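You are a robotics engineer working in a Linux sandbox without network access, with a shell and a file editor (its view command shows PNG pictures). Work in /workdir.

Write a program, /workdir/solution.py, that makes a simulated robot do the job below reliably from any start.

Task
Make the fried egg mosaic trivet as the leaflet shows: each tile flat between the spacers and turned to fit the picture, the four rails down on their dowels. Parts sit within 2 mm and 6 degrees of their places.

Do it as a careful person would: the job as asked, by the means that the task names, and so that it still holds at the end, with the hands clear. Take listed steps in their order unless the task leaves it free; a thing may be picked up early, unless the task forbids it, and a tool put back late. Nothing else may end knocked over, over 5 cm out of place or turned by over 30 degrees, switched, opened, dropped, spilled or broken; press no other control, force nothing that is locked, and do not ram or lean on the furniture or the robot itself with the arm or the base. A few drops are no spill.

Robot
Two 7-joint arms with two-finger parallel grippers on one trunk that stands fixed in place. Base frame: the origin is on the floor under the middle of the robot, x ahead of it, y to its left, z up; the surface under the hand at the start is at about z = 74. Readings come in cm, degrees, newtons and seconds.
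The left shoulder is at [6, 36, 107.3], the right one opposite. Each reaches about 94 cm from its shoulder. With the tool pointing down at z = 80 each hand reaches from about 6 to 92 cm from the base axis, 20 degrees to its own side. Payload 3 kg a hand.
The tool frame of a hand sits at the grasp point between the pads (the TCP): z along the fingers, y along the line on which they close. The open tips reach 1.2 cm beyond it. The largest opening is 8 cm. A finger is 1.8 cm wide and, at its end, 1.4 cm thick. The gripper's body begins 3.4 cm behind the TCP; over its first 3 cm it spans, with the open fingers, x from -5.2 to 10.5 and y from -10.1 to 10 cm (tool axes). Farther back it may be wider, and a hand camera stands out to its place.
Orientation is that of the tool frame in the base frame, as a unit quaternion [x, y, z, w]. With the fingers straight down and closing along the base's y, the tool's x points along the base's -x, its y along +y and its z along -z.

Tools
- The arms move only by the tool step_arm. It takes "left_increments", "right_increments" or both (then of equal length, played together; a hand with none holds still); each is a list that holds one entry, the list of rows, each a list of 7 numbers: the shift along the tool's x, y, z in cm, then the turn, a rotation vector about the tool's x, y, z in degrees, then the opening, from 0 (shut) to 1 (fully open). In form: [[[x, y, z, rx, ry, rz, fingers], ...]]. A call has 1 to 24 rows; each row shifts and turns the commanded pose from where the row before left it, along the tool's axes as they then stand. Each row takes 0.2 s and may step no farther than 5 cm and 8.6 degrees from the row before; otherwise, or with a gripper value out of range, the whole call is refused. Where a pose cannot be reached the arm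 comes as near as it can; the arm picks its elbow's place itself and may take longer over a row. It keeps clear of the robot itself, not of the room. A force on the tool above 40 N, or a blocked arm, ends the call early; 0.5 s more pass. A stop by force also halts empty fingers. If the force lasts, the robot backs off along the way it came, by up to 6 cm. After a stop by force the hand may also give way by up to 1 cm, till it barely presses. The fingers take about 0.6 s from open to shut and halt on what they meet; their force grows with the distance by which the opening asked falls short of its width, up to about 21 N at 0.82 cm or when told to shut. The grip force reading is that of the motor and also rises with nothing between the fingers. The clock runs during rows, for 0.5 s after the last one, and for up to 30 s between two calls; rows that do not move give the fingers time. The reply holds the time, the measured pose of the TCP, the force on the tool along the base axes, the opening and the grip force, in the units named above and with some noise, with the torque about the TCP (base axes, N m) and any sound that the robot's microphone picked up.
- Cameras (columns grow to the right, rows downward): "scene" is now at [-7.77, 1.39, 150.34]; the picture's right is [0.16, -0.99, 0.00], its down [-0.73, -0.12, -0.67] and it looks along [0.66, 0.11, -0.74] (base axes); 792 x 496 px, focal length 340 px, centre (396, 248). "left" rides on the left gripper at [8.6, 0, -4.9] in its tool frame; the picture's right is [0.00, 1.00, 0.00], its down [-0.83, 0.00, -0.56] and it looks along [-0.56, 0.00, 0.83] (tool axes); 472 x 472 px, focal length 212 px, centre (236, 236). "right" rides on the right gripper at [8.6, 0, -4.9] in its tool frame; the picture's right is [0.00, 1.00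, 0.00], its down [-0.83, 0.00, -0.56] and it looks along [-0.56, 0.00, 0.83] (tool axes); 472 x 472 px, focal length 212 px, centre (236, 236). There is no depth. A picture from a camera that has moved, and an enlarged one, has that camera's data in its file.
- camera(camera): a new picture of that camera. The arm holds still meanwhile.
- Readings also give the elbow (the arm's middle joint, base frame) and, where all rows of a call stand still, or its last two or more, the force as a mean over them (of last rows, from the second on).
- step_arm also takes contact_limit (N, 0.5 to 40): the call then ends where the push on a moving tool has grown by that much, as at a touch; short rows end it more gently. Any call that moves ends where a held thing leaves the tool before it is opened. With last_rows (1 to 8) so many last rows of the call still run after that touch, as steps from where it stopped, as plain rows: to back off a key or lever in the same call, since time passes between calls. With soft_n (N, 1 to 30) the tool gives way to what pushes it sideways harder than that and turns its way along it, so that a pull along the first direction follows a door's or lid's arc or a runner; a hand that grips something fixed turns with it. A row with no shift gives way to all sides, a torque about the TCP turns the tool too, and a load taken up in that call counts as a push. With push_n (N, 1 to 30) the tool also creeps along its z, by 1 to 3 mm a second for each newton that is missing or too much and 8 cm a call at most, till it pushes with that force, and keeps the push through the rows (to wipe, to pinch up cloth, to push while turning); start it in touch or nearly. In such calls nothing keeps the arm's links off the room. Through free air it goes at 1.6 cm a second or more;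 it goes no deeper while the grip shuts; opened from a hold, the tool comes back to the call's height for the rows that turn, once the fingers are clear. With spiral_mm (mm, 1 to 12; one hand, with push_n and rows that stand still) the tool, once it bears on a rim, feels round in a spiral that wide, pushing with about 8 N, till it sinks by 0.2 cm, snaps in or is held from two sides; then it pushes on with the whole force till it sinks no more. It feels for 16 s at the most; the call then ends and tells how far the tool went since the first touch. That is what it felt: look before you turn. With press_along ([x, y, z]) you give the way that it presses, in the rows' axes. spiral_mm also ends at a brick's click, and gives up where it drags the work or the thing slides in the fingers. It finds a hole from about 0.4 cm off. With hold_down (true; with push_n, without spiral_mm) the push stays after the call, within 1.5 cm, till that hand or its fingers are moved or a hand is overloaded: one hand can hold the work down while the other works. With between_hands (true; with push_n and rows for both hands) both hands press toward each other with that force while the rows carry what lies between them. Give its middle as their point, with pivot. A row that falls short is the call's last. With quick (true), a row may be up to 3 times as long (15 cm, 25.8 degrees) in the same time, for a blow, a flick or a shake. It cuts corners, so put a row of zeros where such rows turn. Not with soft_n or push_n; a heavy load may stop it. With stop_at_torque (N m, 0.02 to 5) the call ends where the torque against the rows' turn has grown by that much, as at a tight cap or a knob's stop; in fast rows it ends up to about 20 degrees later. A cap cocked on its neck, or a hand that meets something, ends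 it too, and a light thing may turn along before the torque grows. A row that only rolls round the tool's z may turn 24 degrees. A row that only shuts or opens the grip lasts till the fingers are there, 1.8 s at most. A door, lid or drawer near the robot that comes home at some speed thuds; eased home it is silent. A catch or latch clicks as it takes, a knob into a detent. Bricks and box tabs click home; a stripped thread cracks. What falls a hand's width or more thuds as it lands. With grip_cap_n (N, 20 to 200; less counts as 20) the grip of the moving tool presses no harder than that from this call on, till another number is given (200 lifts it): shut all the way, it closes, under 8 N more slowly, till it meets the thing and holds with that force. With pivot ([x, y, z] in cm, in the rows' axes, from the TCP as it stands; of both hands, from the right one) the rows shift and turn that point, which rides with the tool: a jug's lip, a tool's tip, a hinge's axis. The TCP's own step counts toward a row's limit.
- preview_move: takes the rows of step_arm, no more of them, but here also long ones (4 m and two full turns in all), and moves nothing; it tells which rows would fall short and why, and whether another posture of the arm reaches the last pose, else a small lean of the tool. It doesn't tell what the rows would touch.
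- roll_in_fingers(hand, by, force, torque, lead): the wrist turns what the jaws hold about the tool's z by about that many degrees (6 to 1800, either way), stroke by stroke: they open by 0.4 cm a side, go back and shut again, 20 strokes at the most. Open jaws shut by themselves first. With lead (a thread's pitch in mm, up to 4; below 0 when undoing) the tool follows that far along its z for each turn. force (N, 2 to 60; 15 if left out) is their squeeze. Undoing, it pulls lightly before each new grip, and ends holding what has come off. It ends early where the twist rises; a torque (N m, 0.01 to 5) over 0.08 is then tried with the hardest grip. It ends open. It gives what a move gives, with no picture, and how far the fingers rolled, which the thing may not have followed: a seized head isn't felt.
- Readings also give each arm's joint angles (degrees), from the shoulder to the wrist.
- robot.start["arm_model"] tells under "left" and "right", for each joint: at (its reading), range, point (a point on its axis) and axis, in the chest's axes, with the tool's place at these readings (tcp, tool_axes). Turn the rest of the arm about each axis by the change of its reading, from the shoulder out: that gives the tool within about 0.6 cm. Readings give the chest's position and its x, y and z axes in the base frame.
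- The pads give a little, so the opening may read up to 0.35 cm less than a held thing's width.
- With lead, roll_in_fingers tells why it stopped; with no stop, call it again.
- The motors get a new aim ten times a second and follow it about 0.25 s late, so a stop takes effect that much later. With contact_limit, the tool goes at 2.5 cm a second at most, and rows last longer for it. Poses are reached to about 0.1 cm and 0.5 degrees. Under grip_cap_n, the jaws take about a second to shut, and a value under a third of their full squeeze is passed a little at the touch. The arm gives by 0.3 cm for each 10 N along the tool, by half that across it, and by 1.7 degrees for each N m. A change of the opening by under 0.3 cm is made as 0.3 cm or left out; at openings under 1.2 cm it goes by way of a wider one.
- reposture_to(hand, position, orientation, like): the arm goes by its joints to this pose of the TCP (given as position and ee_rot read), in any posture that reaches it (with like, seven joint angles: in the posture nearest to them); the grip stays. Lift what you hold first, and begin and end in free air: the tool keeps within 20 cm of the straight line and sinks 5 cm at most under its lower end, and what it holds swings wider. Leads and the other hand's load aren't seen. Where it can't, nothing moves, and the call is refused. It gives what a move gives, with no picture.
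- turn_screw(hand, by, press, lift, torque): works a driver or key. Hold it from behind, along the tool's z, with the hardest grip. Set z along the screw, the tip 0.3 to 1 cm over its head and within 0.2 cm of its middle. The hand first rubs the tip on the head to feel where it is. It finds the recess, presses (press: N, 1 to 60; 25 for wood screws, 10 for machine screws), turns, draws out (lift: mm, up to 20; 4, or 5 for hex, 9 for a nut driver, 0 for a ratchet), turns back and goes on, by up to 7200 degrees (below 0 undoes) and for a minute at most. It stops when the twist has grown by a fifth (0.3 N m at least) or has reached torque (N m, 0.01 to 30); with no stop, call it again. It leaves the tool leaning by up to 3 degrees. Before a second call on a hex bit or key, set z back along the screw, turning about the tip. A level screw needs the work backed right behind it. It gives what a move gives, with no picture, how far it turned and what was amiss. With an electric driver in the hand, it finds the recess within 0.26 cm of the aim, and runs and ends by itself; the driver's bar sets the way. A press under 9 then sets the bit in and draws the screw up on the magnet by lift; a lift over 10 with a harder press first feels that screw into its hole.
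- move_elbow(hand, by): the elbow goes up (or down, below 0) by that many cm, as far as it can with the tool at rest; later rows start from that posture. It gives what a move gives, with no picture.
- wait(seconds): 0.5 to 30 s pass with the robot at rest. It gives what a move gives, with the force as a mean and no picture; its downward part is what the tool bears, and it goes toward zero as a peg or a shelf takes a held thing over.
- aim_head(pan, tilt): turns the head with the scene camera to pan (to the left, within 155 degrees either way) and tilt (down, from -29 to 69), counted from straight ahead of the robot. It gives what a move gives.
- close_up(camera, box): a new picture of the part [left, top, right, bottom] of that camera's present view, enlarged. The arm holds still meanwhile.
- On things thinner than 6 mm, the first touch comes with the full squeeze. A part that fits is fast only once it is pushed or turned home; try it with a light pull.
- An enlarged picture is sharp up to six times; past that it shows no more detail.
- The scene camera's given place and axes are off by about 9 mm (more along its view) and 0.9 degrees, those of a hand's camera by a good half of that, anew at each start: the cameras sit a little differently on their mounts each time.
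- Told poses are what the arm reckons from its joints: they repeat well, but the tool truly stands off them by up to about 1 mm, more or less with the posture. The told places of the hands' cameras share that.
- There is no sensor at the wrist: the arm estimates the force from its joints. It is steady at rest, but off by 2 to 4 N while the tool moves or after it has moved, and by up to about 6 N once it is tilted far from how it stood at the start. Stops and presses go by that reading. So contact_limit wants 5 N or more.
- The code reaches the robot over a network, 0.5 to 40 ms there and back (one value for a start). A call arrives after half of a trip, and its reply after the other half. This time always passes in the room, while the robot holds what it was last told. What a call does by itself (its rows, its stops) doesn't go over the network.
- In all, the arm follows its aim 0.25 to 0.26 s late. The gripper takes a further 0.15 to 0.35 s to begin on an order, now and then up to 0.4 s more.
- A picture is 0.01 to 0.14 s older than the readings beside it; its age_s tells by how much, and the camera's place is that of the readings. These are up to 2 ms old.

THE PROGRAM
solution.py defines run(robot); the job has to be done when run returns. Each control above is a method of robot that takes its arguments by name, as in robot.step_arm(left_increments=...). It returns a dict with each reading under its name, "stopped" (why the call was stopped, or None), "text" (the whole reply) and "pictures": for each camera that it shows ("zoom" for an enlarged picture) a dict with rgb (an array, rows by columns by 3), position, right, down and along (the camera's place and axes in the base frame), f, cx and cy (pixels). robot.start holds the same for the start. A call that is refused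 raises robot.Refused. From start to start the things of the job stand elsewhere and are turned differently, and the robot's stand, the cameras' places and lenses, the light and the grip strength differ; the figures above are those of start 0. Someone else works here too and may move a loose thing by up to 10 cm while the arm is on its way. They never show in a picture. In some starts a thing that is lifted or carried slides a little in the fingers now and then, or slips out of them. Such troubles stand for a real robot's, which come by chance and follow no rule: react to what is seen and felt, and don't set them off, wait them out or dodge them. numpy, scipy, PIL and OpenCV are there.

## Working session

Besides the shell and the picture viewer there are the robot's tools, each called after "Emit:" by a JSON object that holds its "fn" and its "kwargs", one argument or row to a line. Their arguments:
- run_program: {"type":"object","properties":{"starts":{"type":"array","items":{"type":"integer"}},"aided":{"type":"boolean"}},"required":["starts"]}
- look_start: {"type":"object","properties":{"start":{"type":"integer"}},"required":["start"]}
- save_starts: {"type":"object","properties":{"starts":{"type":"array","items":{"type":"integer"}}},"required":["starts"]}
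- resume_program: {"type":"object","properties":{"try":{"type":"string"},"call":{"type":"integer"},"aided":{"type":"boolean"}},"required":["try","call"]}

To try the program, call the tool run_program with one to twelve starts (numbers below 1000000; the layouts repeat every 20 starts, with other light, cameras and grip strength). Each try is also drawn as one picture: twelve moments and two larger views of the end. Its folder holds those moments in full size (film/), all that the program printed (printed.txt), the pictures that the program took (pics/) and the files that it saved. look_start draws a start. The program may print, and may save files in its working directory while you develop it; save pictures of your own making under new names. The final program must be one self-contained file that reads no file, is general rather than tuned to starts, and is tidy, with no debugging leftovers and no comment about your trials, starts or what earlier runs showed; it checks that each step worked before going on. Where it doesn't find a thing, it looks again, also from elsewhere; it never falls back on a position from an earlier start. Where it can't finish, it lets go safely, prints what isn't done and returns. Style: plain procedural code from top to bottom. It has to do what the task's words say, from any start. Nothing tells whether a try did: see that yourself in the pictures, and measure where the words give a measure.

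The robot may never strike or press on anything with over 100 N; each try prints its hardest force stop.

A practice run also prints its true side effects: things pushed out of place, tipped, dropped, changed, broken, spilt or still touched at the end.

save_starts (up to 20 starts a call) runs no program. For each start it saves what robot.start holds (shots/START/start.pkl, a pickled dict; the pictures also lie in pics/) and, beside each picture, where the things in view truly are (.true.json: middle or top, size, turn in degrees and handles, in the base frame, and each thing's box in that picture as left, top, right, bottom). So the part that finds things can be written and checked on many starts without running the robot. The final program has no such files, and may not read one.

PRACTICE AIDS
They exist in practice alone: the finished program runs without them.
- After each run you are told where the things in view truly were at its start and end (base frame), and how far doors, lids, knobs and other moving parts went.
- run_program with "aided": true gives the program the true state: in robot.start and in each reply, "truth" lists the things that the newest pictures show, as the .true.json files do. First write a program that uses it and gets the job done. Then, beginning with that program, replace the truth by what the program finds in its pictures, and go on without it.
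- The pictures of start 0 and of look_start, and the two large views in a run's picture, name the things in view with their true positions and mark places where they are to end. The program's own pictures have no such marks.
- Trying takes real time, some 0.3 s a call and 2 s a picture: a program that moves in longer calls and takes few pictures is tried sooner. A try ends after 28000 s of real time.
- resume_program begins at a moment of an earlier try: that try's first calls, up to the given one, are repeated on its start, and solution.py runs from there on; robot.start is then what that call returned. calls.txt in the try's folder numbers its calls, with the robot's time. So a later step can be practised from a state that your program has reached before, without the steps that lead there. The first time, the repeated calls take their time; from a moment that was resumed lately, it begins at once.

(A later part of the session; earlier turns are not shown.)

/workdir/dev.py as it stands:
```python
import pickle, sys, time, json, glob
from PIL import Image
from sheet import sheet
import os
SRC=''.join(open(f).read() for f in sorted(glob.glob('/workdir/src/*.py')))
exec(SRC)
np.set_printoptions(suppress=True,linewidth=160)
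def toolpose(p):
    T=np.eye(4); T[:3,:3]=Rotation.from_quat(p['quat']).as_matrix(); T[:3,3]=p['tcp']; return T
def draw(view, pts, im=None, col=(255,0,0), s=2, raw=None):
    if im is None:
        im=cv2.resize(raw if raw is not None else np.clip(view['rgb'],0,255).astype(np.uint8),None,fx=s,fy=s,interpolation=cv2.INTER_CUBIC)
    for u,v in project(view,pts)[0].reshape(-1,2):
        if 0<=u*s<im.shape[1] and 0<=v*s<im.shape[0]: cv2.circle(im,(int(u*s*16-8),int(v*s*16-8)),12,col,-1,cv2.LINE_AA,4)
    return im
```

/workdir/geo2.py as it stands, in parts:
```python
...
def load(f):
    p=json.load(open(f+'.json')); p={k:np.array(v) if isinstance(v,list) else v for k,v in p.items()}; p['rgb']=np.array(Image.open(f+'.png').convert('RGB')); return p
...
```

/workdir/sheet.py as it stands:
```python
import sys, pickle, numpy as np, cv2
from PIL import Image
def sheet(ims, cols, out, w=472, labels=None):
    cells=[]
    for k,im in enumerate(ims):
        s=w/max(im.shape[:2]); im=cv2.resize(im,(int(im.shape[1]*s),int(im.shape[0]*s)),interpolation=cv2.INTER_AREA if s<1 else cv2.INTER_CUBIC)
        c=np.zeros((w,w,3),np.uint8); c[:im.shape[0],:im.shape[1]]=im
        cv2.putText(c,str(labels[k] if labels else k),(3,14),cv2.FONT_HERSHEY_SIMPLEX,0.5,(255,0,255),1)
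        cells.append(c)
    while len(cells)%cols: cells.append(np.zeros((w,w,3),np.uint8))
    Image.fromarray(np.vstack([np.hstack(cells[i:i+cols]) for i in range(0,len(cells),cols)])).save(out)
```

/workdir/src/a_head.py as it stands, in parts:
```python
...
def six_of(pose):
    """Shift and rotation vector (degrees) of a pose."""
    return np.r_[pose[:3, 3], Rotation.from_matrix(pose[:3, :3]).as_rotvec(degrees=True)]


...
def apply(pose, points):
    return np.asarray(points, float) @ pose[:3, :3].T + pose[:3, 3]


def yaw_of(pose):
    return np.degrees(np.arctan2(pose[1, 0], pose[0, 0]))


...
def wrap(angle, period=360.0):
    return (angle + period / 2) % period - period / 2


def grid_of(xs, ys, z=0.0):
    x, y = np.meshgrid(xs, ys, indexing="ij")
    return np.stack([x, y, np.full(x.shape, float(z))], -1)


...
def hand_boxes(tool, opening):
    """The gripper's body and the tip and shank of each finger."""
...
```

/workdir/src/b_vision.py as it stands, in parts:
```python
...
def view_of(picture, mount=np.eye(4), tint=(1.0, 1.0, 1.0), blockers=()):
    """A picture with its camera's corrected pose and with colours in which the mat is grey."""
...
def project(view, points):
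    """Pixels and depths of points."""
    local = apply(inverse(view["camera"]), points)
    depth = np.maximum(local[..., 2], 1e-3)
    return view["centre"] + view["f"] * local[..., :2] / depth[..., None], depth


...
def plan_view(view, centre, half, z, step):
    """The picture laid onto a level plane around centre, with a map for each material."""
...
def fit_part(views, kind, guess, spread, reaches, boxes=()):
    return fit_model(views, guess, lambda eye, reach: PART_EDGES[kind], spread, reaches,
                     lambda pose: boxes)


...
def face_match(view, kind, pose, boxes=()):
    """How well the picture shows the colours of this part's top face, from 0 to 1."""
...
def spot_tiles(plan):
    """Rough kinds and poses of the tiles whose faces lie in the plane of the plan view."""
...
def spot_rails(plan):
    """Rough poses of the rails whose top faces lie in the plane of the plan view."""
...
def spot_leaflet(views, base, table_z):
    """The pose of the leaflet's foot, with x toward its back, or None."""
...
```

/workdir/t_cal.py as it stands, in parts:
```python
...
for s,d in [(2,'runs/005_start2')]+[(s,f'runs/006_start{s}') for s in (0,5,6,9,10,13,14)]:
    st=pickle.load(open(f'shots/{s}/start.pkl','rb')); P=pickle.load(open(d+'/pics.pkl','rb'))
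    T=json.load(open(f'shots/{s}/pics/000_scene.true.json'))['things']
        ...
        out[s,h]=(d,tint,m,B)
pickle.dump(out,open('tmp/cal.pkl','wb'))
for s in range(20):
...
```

```bash
cd /workdir && cat >> dev.py <<'EOF'
def truths(s):
    out=[]
    for f in glob.glob(f'shots/{s}/pics/*.true.json'):
        for t in json.load(open(f))['things']:
            if not any(t['centre']==o['centre'] for o in out): out.append(t)
    return out
EOF
cat > t_spot.py <<'EOF'
exec(open('dev.py').read())
cal=pickle.load(open('tmp/cal.pkl','rb'))
ims=[]
for s in (2,0,5,6,9,10,13,14):
    T=truths(s); views=[]
    for h,k in (('left',0),('right',4)):
        d,tint,m,B=cal[s,h]; P=pickle.load(open(d+'/pics.pkl','rb')); p=P[k]
        v=view_of(p,m,tint,hand_boxes(toolpose(p),8)); views.append(v)
        t0=time.time()
        c=B[:2,3]+(0,SIDE[h]*17)
        tiles=spot_tiles(plan_view(v,c,(24,26),75.7,PLAN_STEP)); t1=time.time()
        rails=spot_rails(plan_view(v,c,(24,26),76.1,PLAN_STEP)); t2=time.time()
        im=cv2.resize(p['rgb'],None,fx=2,fy=2); res=[]
        for t in tiles+rails:
            F,share=fit_part([v],t['kind'],t['pose'],[.5,.5,.01,.05,.05,6],(.5,.3,.2,.12))
            fm=face_match(v,t['kind'],F)
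            draw(v,apply(F,PART_EDGES[t['kind']][:,:3]),im)
            u=project(v,F[:3,3])[0]*2; cv2.putText(im,f"{t['kind'][0]}{t['score']:.1f}/{share:.1f}/{fm:.1f}",(int(u[0])-60,int(u[1])),0,.7,(0,0,0),2)
            near=min(T,key=lambda o:np.hypot(*(np.array(o['centre'][:2])-F[:2,3])))
            e=np.hypot(*(np.array(near['centre'][:2])-F[:2,3]))
            if e<1.5:
                dy=wrap(yaw_of(F)-near['yaw'],180 if t['kind']=='rail' else 360)
                res.append(f"{t['kind'][0]}{'' if t['kind'] in near['name'] else '!!'}:{e:.2f},{dy:.0f}")
            else: res.append(t['kind'][0]+'?')
        print(s,h,round(t1-t0,2),round(t2-t1,2),round(time.time()-t2,2),' '.join(res))
        ims.append(im[:720])
    L=spot_leaflet(views,B,74.6); print('   leaflet',None if L is None else (six_of(L)-np.r_[B[:2,3],0,0,0,0]).round(1))
    if L is not None:
        for v,im in zip(views,ims[-2:]): draw(v,apply(L,grid_of([0],np.arange(-21,21,.5))[0]),im,(255,0,255))
for k in range(2):
    Image.fromarray(cv2.resize(np.vstack([np.hstack(ims[i:i+4]) for i in (8*k,8*k+4)]),None,fx=.52,fy=.52,interpolation=cv2.INTER_AREA)).save(f'tmp/{"ab"[k]}.png')
EOF
python t_spot.py
```

```text
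2 left 0.08 0.32 0.15 e:0.08,-0 e:0.07,-0 e? e? y:0.11,-0 y:0.08,0 y:0.13,-0 y? r:0.11,1 r:0.08,-0 r:1.13,-0 r? r? r? r? r?
2 right 0.08 0.31 0.13 c:0.17,-1 e:0.08,0 e:0.07,-0 e:0.04,0 e:0.11,-1 c:0.15,-1 c? c:0.06,1 r? r:0.10,-0 r? r? r? r?
   leaflet [20.  -6.8 74.6  0.   0.  -9. ]
0 left 0.07 0.31 0.13 e:0.13,-1 e? e? e:0.14,-1 y:0.09,0 y:0.14,2 y:0.10,-1 y? r:0.06,0 r:0.10,0 r:0.10,0 r? r? r?
0 right 0.08 0.31 0.14 e:0.10,1 c:0.11,-1 c:0.14,-0 e:0.11,-0 c? e:0.08,1 c:0.12,-0 e:0.14,-0 c? c? r:0.13,0 r? r? r? r? r?
   leaflet [20.5 -6.2 74.6  0.   0.   9. ]
5 left 0.07 0.3 0.13 e? e? e:0.19,3 e:0.10,2 y:0.10,2 y:0.17,-1 y:0.11,-0 y? r:0.24,-0 r:0.09,0 r:0.16,-0 r? r? r?
5 right 0.07 0.3 0.13 c:0.11,-0 c:0.11,-1 c:0.09,-2 e:0.05,0 e:0.09,-0 e:0.04,0 c? e:0.06,0 r:0.12,-0 r? r? r? r? r?
   leaflet [24.8  1.5 74.6  0.   0.   0. ]
6 left 0.07 0.31 0.17 e:0.21,-0 e? e? e:0.25,-0 y:0.18,0 y:0.14,-0 y:0.11,0 y? r:0.10,-0 r:0.16,-0 r:0.92,-0 r? r? r? r? r? r? r?
6 right 0.09 0.31 0.14 e:0.18,-0 c:0.24,0 c:0.24,-0 e:0.22,-0 c? c:0.24,1 e:0.22,-0 e:0.19,-2 e? r:0.20,-0 r? r:0.14,-0 r? r? r?
   leaflet [19.7  3.  74.6  0.   0.  -5. ]
9 left 0.07 0.31 0.13 e:0.04,-1 e? e:0.06,-0 e? y:0.06,-1 y:0.05,0 y:0.06,0 y? r:0.12,0 r:0.05,0 r:0.10,0 r? r? r?
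9 right 0.08 0.32 0.14 c:0.14,0 c:0.11,-0 c:0.14,-1 e:0.20,0 e:0.16,-0 c? e:0.14,-1 e:0.12,-1 e? r:0.21,0 r? r? r? r? r?
   leaflet [19.5 -1.2 74.6  0.   0.   3. ]
10 left 0.07 0.31 0.16 e:0.11,-1 e? e? e:0.16,-1 y:0.15,1 y:0.17,1 y:0.12,2 y? r:0.15,-0 r:0.07,-0 r:0.12,-0 r? r? r? r? r? r?
10 right 0.08 0.32 0.14 e:0.20,-0 c:0.20,-1 c:0.21,-2 e:0.17,-0 e:0.10,-0 c? e:0.13,-0 c:0.15,-1 c? r? r:0.09,-1 r? r? r? r?
   leaflet [17.8 -8.8 74.6  0.   0.  -3. ]
13 left 0.08 0.31 0.13 e:0.13,-1 e? e:0.19,-0 e? y:0.09,0 y:0.04,1 y:0.05,1 y? r:0.23,-0 r:0.09,-0 r:0.97,-0 r? r? r?
13 right 0.07 0.31 0.12 e:0.20,0 e:0.13,1 c? c:0.12,2 e:0.11,2 c:0.12,-0 c:0.18,3 r:0.11,-0 r:0.16,-0 r? r? r? r?
   leaflet [20.8  4.8 74.6  0.   0.  -3. ]
14 left 0.07 0.31 0.17 e:0.07,-1 e:0.05,0 e? e? y:0.01,0 y:0.04,0 y:0.04,0 y? r:0.09,-0 r:0.06,-0 r:0.97,-0 r? r? r? r? r? r? r?
14 right 0.07 0.31 0.14 e:0.19,1 e:0.14,0 c:0.25,2 e:0.11,-0 c:0.21,0 c:0.18,2 c? e:0.15,-2 r? r:0.07,-0 r:1.39,-0 r? r? r? r?
   leaflet [ 22.5 -10.8  74.6   0.    0.  -10. ]
```

View /workdir/tmp/a.png

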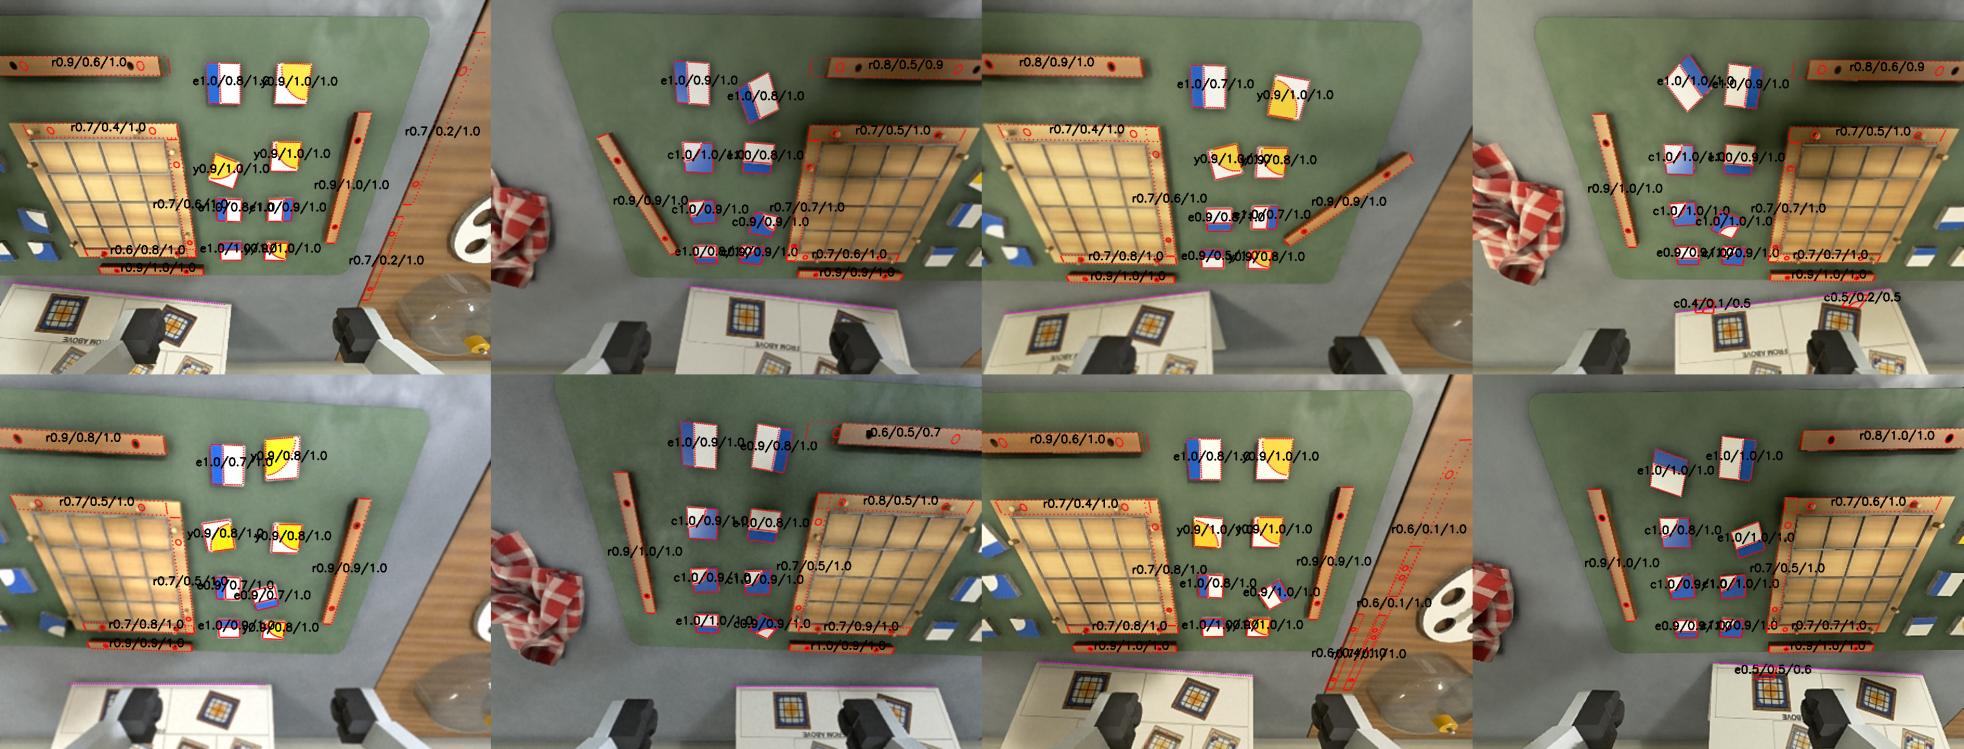

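View /workdir/tmp/b.png

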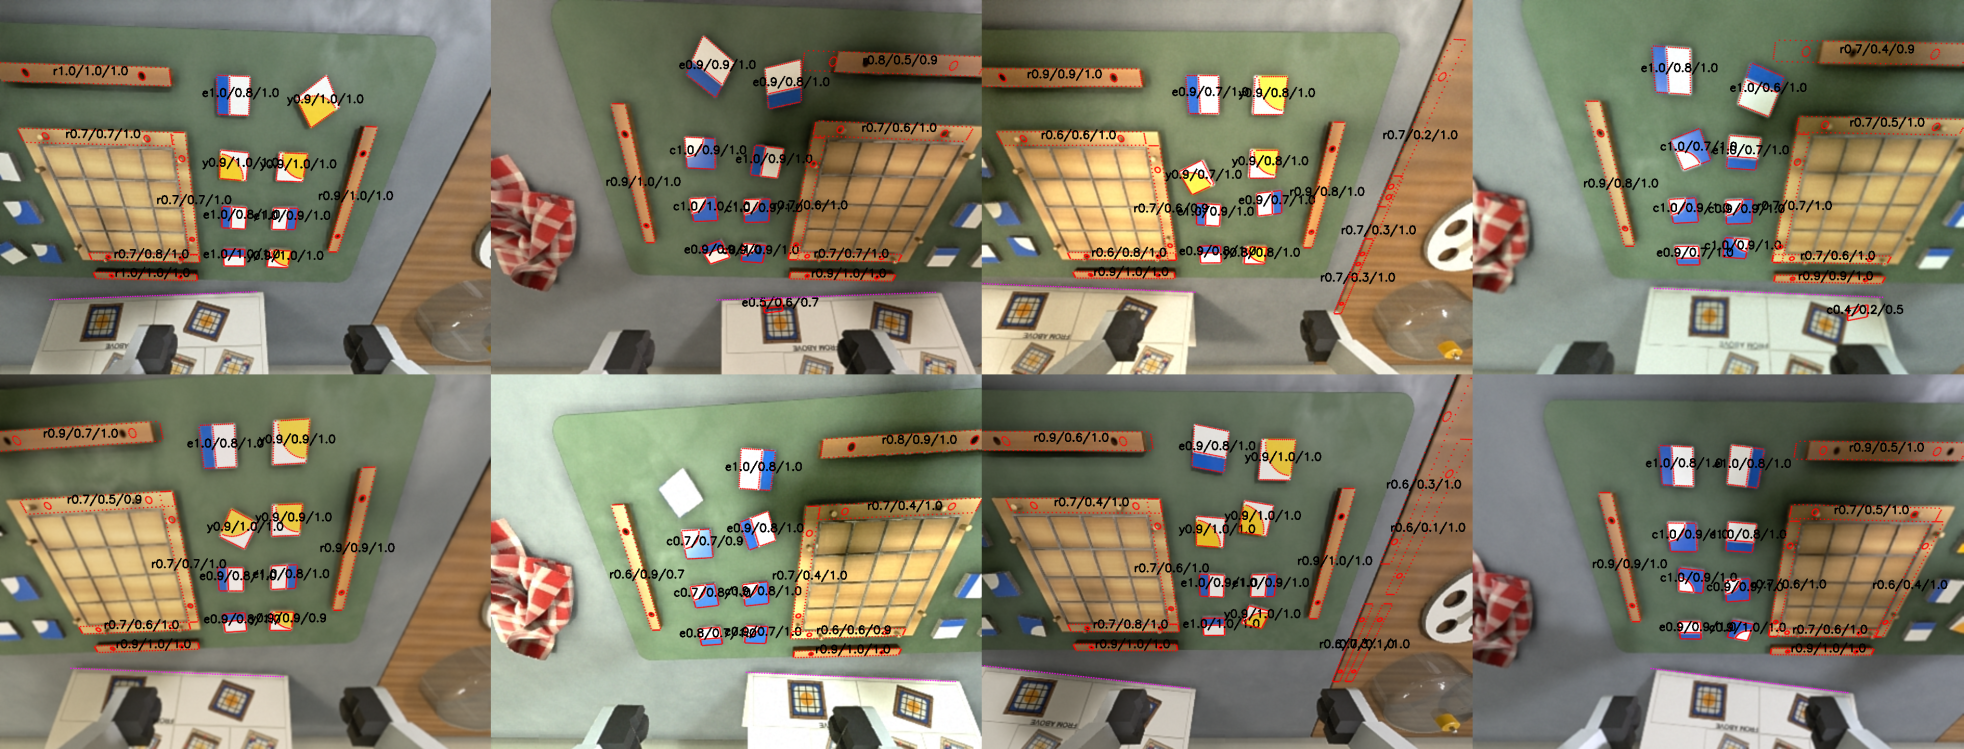

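```bash
cd /workdir && ls runs/006_start10/film && python - <<'EOF'
import pickle, glob, numpy as np
from PIL import Image
from sheet import sheet
st=pickle.load(open('shots/0/start.pkl','rb'))
print([k for k in st]); print(st['left_position'],st['left_ee_rot'], st['chest position'] if 'chest position' in st else None)
print(st['arm_model']['left'] if isinstance(st['arm_model']['left'],dict) else st['arm_model']['left'][:2])
fs=sorted(glob.glob('runs/006_start10/film/*'))
ims=[np.array(Image.open(f).convert('RGB')) for f in fs]; print(ims[0].shape)
Image.fromarray(np.hstack([ims[3],ims[9]])).save('tmp/a.png')
EOF
```

```text
00_0s.png
01_0s.png
02_7s.png
03_7s.png
04_7s.png
05_13s.png
06_13s.png
07_20s.png
08_20s.png
09_20s.png
10_20s.png
11_20s.png
['stopped', 'text', 'time_s', 'left_position', 'left_ee_rot', 'left_force', 'left_moment', 'left_width', 'left_grasp_force', 'left_joint angles', 'left_elbow', 'right_position', 'right_ee_rot', 'right_force', 'right_moment', 'right_width', 'right_grasp_force', 'right_joint angles', 'right_elbow', 'chest position', 'chest axes', 'head pan, tilt', 'pictures', 'arm_model']
[51.47, 17.39, 102.63] [-0.001, 1.0, 0.0, -0.001] [-0.02, 0.01, 107.32]
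{'at': [17.44, -6.45, 4.77, 133.06, 0.68, 53.43, 21.83], 'range': [[-164.0, 164.0], [-99.0, 99.0], [-164.0, 164.0], [6.0, 174.0], [-164.0, 164.0], [-33.0, 179.0], [-209.0, 119.0]], 'point': [[6.0, 36.0, 0.0], [6.0, 36.0, 0.0], [2.61, 37.06, 31.4], [10.2, 33.96, 32.32], [43.35, 20.61, 16.03], [43.35, 20.61, 16.03], [51.51, 17.35, 5.32]], 'axis': [[0.0, 0.0, -1.0], [0.2997, 0.954, 0.0], [0.1072, -0.0337, -0.9937], [0.3775, 0.926, 0.0093], [-0.7452, 0.2978, 0.5967], [0.371, 0.9287, -0.0002], [0.0012, -0.0003, 1.0]], 'slides': [False, False, False, False, False, False, False], 'tcp': [51.5, 17.35, -4.68], 'tool_axes': [[-1.0, -0.0009, 0.0012], [-0.0009, 1.0, 0.0003], [-0.0012, 0.0003, -1.0]]}
(400, 640, 3)
```

View /workdir/tmp/a.png

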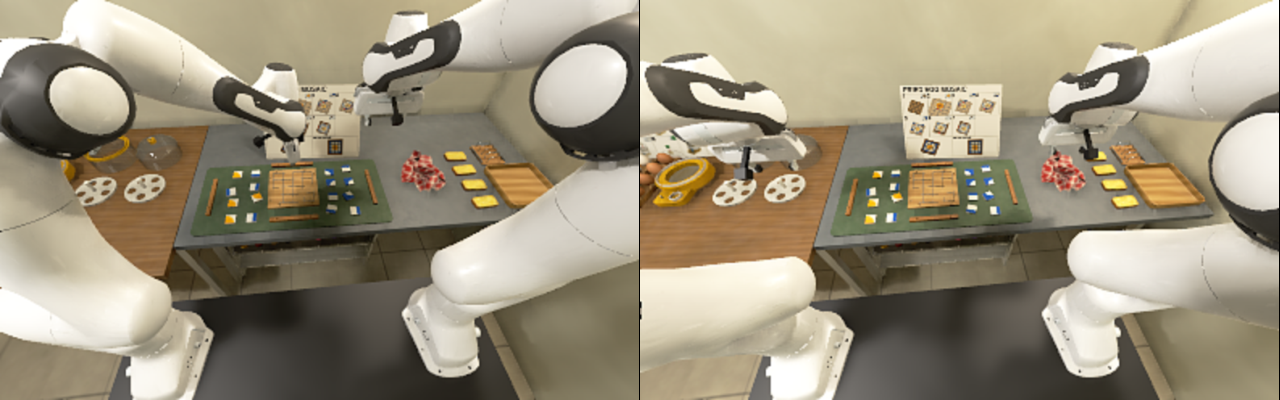

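```bash
cd /workdir && sed -n '/^def dump/,$p' solution.py; cat runs/006_start10/calls.txt | head -12; grep -n "def \|preview" runs/00[2-5]*/solution.py | grep -i preview | head
```

```text
def dump():
    pickle.dump(PICS,open('pics.pkl','wb'))
def go(h,p,R=None,g=None,step=4.0,extra=0,**kw):
    p0,R0=S.cmd[h]
    if R is None: R=R0
    if g is None: g=S.grip[h]
    S.grip[h]=g; p=np.array(p,float)
    rv = Rot.from_matrix(R0.T@R).as_rotvec()
    n = int(max(1,np.ceil(np.linalg.norm(p-p0)/step),np.ceil(np.degrees(np.linalg.norm(rv))/8)))
    rows=[]; Rc=R0
    for i in range(n):
        rows.append([*map(float,Rc.T@(p-p0)/n), *map(float,np.degrees(rv/n)), float(g)])
        Rc = Rc@Rot.from_rotvec(rv/n).as_matrix()
    rows += [[0,0,0,0,0,0,float(g)]]*extra
    for k in range(0,len(rows),24):
        S.r = S.robot.step_arm(**{h+'_increments':[rows[k:k+24]]}, **kw)
        if S.r['stopped']: print('stopped', S.r['stopped']); break
    S.cmd[h]=(p,R)
    q,Q=pose(h)

def run(robot):
    init(robot)
    t=[t for t in robot.start['truth'] if t['name']=='trivet base'][0]
    B=np.array(t['centre']); B[2]=76
    for h,s in (('left',1),('right',-1)):
        go(h,B+(-4,18*s,24),down(0),extra=1); cam(h,'survey')
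        sh=np.array([6,36*s,76]); d=(B-sh); dist=np.linalg.norm(d); d/=dist
        az=np.degrees(np.arctan2(d[1],d[0]))
        c=B-d*max(0,dist-72)
        for yaw,z in ((az+45*s,18),(az,14),(az-45*s,18)):
            go(h,c+(0,0,z),down(yaw),extra=1); cam(h,'cal')
        if False and abs(B[0]-57.7)<.05 and abs(B[1]-3.3)<.05 and h=='left':
            rng=np.random.default_rng(0)
            for step,extra in ((4,0),(4,2),(.5,0),(.5,2),(.25,0),(.25,2),(.15,2)):
                for k in range(3):
                    q=B+rng.uniform(-5,5,3)*[1,1,0]+[0,0,6]
                    go(h,q,down(rng.uniform(-60,30)))
                    go(h,q-[0,0,1],step=step,extra=extra)
            for rows in ([[-40,0,0,0,0,0,1]],[[-5,0,0,0,0,0,1],[0,0,0,0,0,170,1]],[[-5,0,0,0,0,0,1],[0,0,0,0,0,-170,1]]):
                r=robot.preview_move(left_increments=[rows]); print({k:v for k,v in r.items() if k!='pictures'})
        go(h,B+(-12,42*s,26),down(0))
    dump()
1 1.1 s step_arm
2 1.1 s camera
3 3.0 s step_arm
4 3.0 s camera
5 5.0 s step_arm
6 5.0 s camera
7 6.9 s step_arm
8 6.9 s camera
9 9.8 s step_arm
10 11.4 s step_arm
11 11.4 s camera
12 13.3 s step_arm
runs/005_start2/solution.py:90:                r=robot.preview_move(left_increments=[rows]); print({k:v for k,v in r.items() if k!='pictures'})
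```

```bash
cd /workdir && cat > t_held.py <<'EOF'
exec(open('dev.py').read())
cal=pickle.load(open('tmp/cal.pkl','rb'))
P=pickle.load(open('runs/004_start2/pics.pkl','rb'))
for p in P: print(p['tag'],p['hand'],p['rgb'].shape,round(p['f']),p.get('tcp'),p.get('quat'),p.get('width'))
EOF
python t_held.py
```

```text
 left (472, 472, 3) 212 [47.98 30.46 83.99] [0.001 1.    0.    0.   ] 8.0
 left (472, 472, 3) 212 [47.98 30.46 83.99] [0.001 1.    0.    0.   ] 8.0
touch left (472, 472, 3) 212 [47.98 30.52 76.08] [0.001 1.    0.001 0.002] 0.0
held left (472, 472, 3) 212 [44.37 26.45 78.43] [ 0.009  1.     0.    -0.003] 3.49
held left (472, 472, 3) 716 [44.37 26.45 78.43] [ 0.009  1.     0.    -0.003] 3.49
held left (472, 472, 3) 716 [44.19 26.44 78.5 ] [0.013 1.    0.    0.002] 3.49
held left (472, 472, 3) 212 [44.36 26.4  78.58] [ 0.009  1.     0.    -0.002] 3.49
held left (472, 472, 3) 716 [44.36 26.4  78.58] [ 0.009  1.     0.    -0.002] 3.49
held left (472, 472, 3) 716 [44.31 26.42 78.63] [ 0.013  1.    -0.001  0.001] 3.49
held left (472, 472, 3) 212 [44.3  26.34 78.74] [ 0.008  1.     0.    -0.001] 3.49
held left (472, 472, 3) 716 [44.3  26.34 78.74] [ 0.008  1.     0.    -0.001] 3.49
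held left (472, 472, 3) 716 [44.28 26.54 78.72] [ 0.013  1.    -0.001  0.001] 3.49
held left (472, 472, 3) 212 [44.3  26.36 78.71] [0.006 1.    0.003 0.   ] 3.49
held left (472, 472, 3) 716 [44.3  26.36 78.71] [0.006 1.    0.003 0.   ] 3.49
held left (472, 472, 3) 716 [44.2  26.41 78.78] [ 0.012  1.    -0.002 -0.002] 3.49
```

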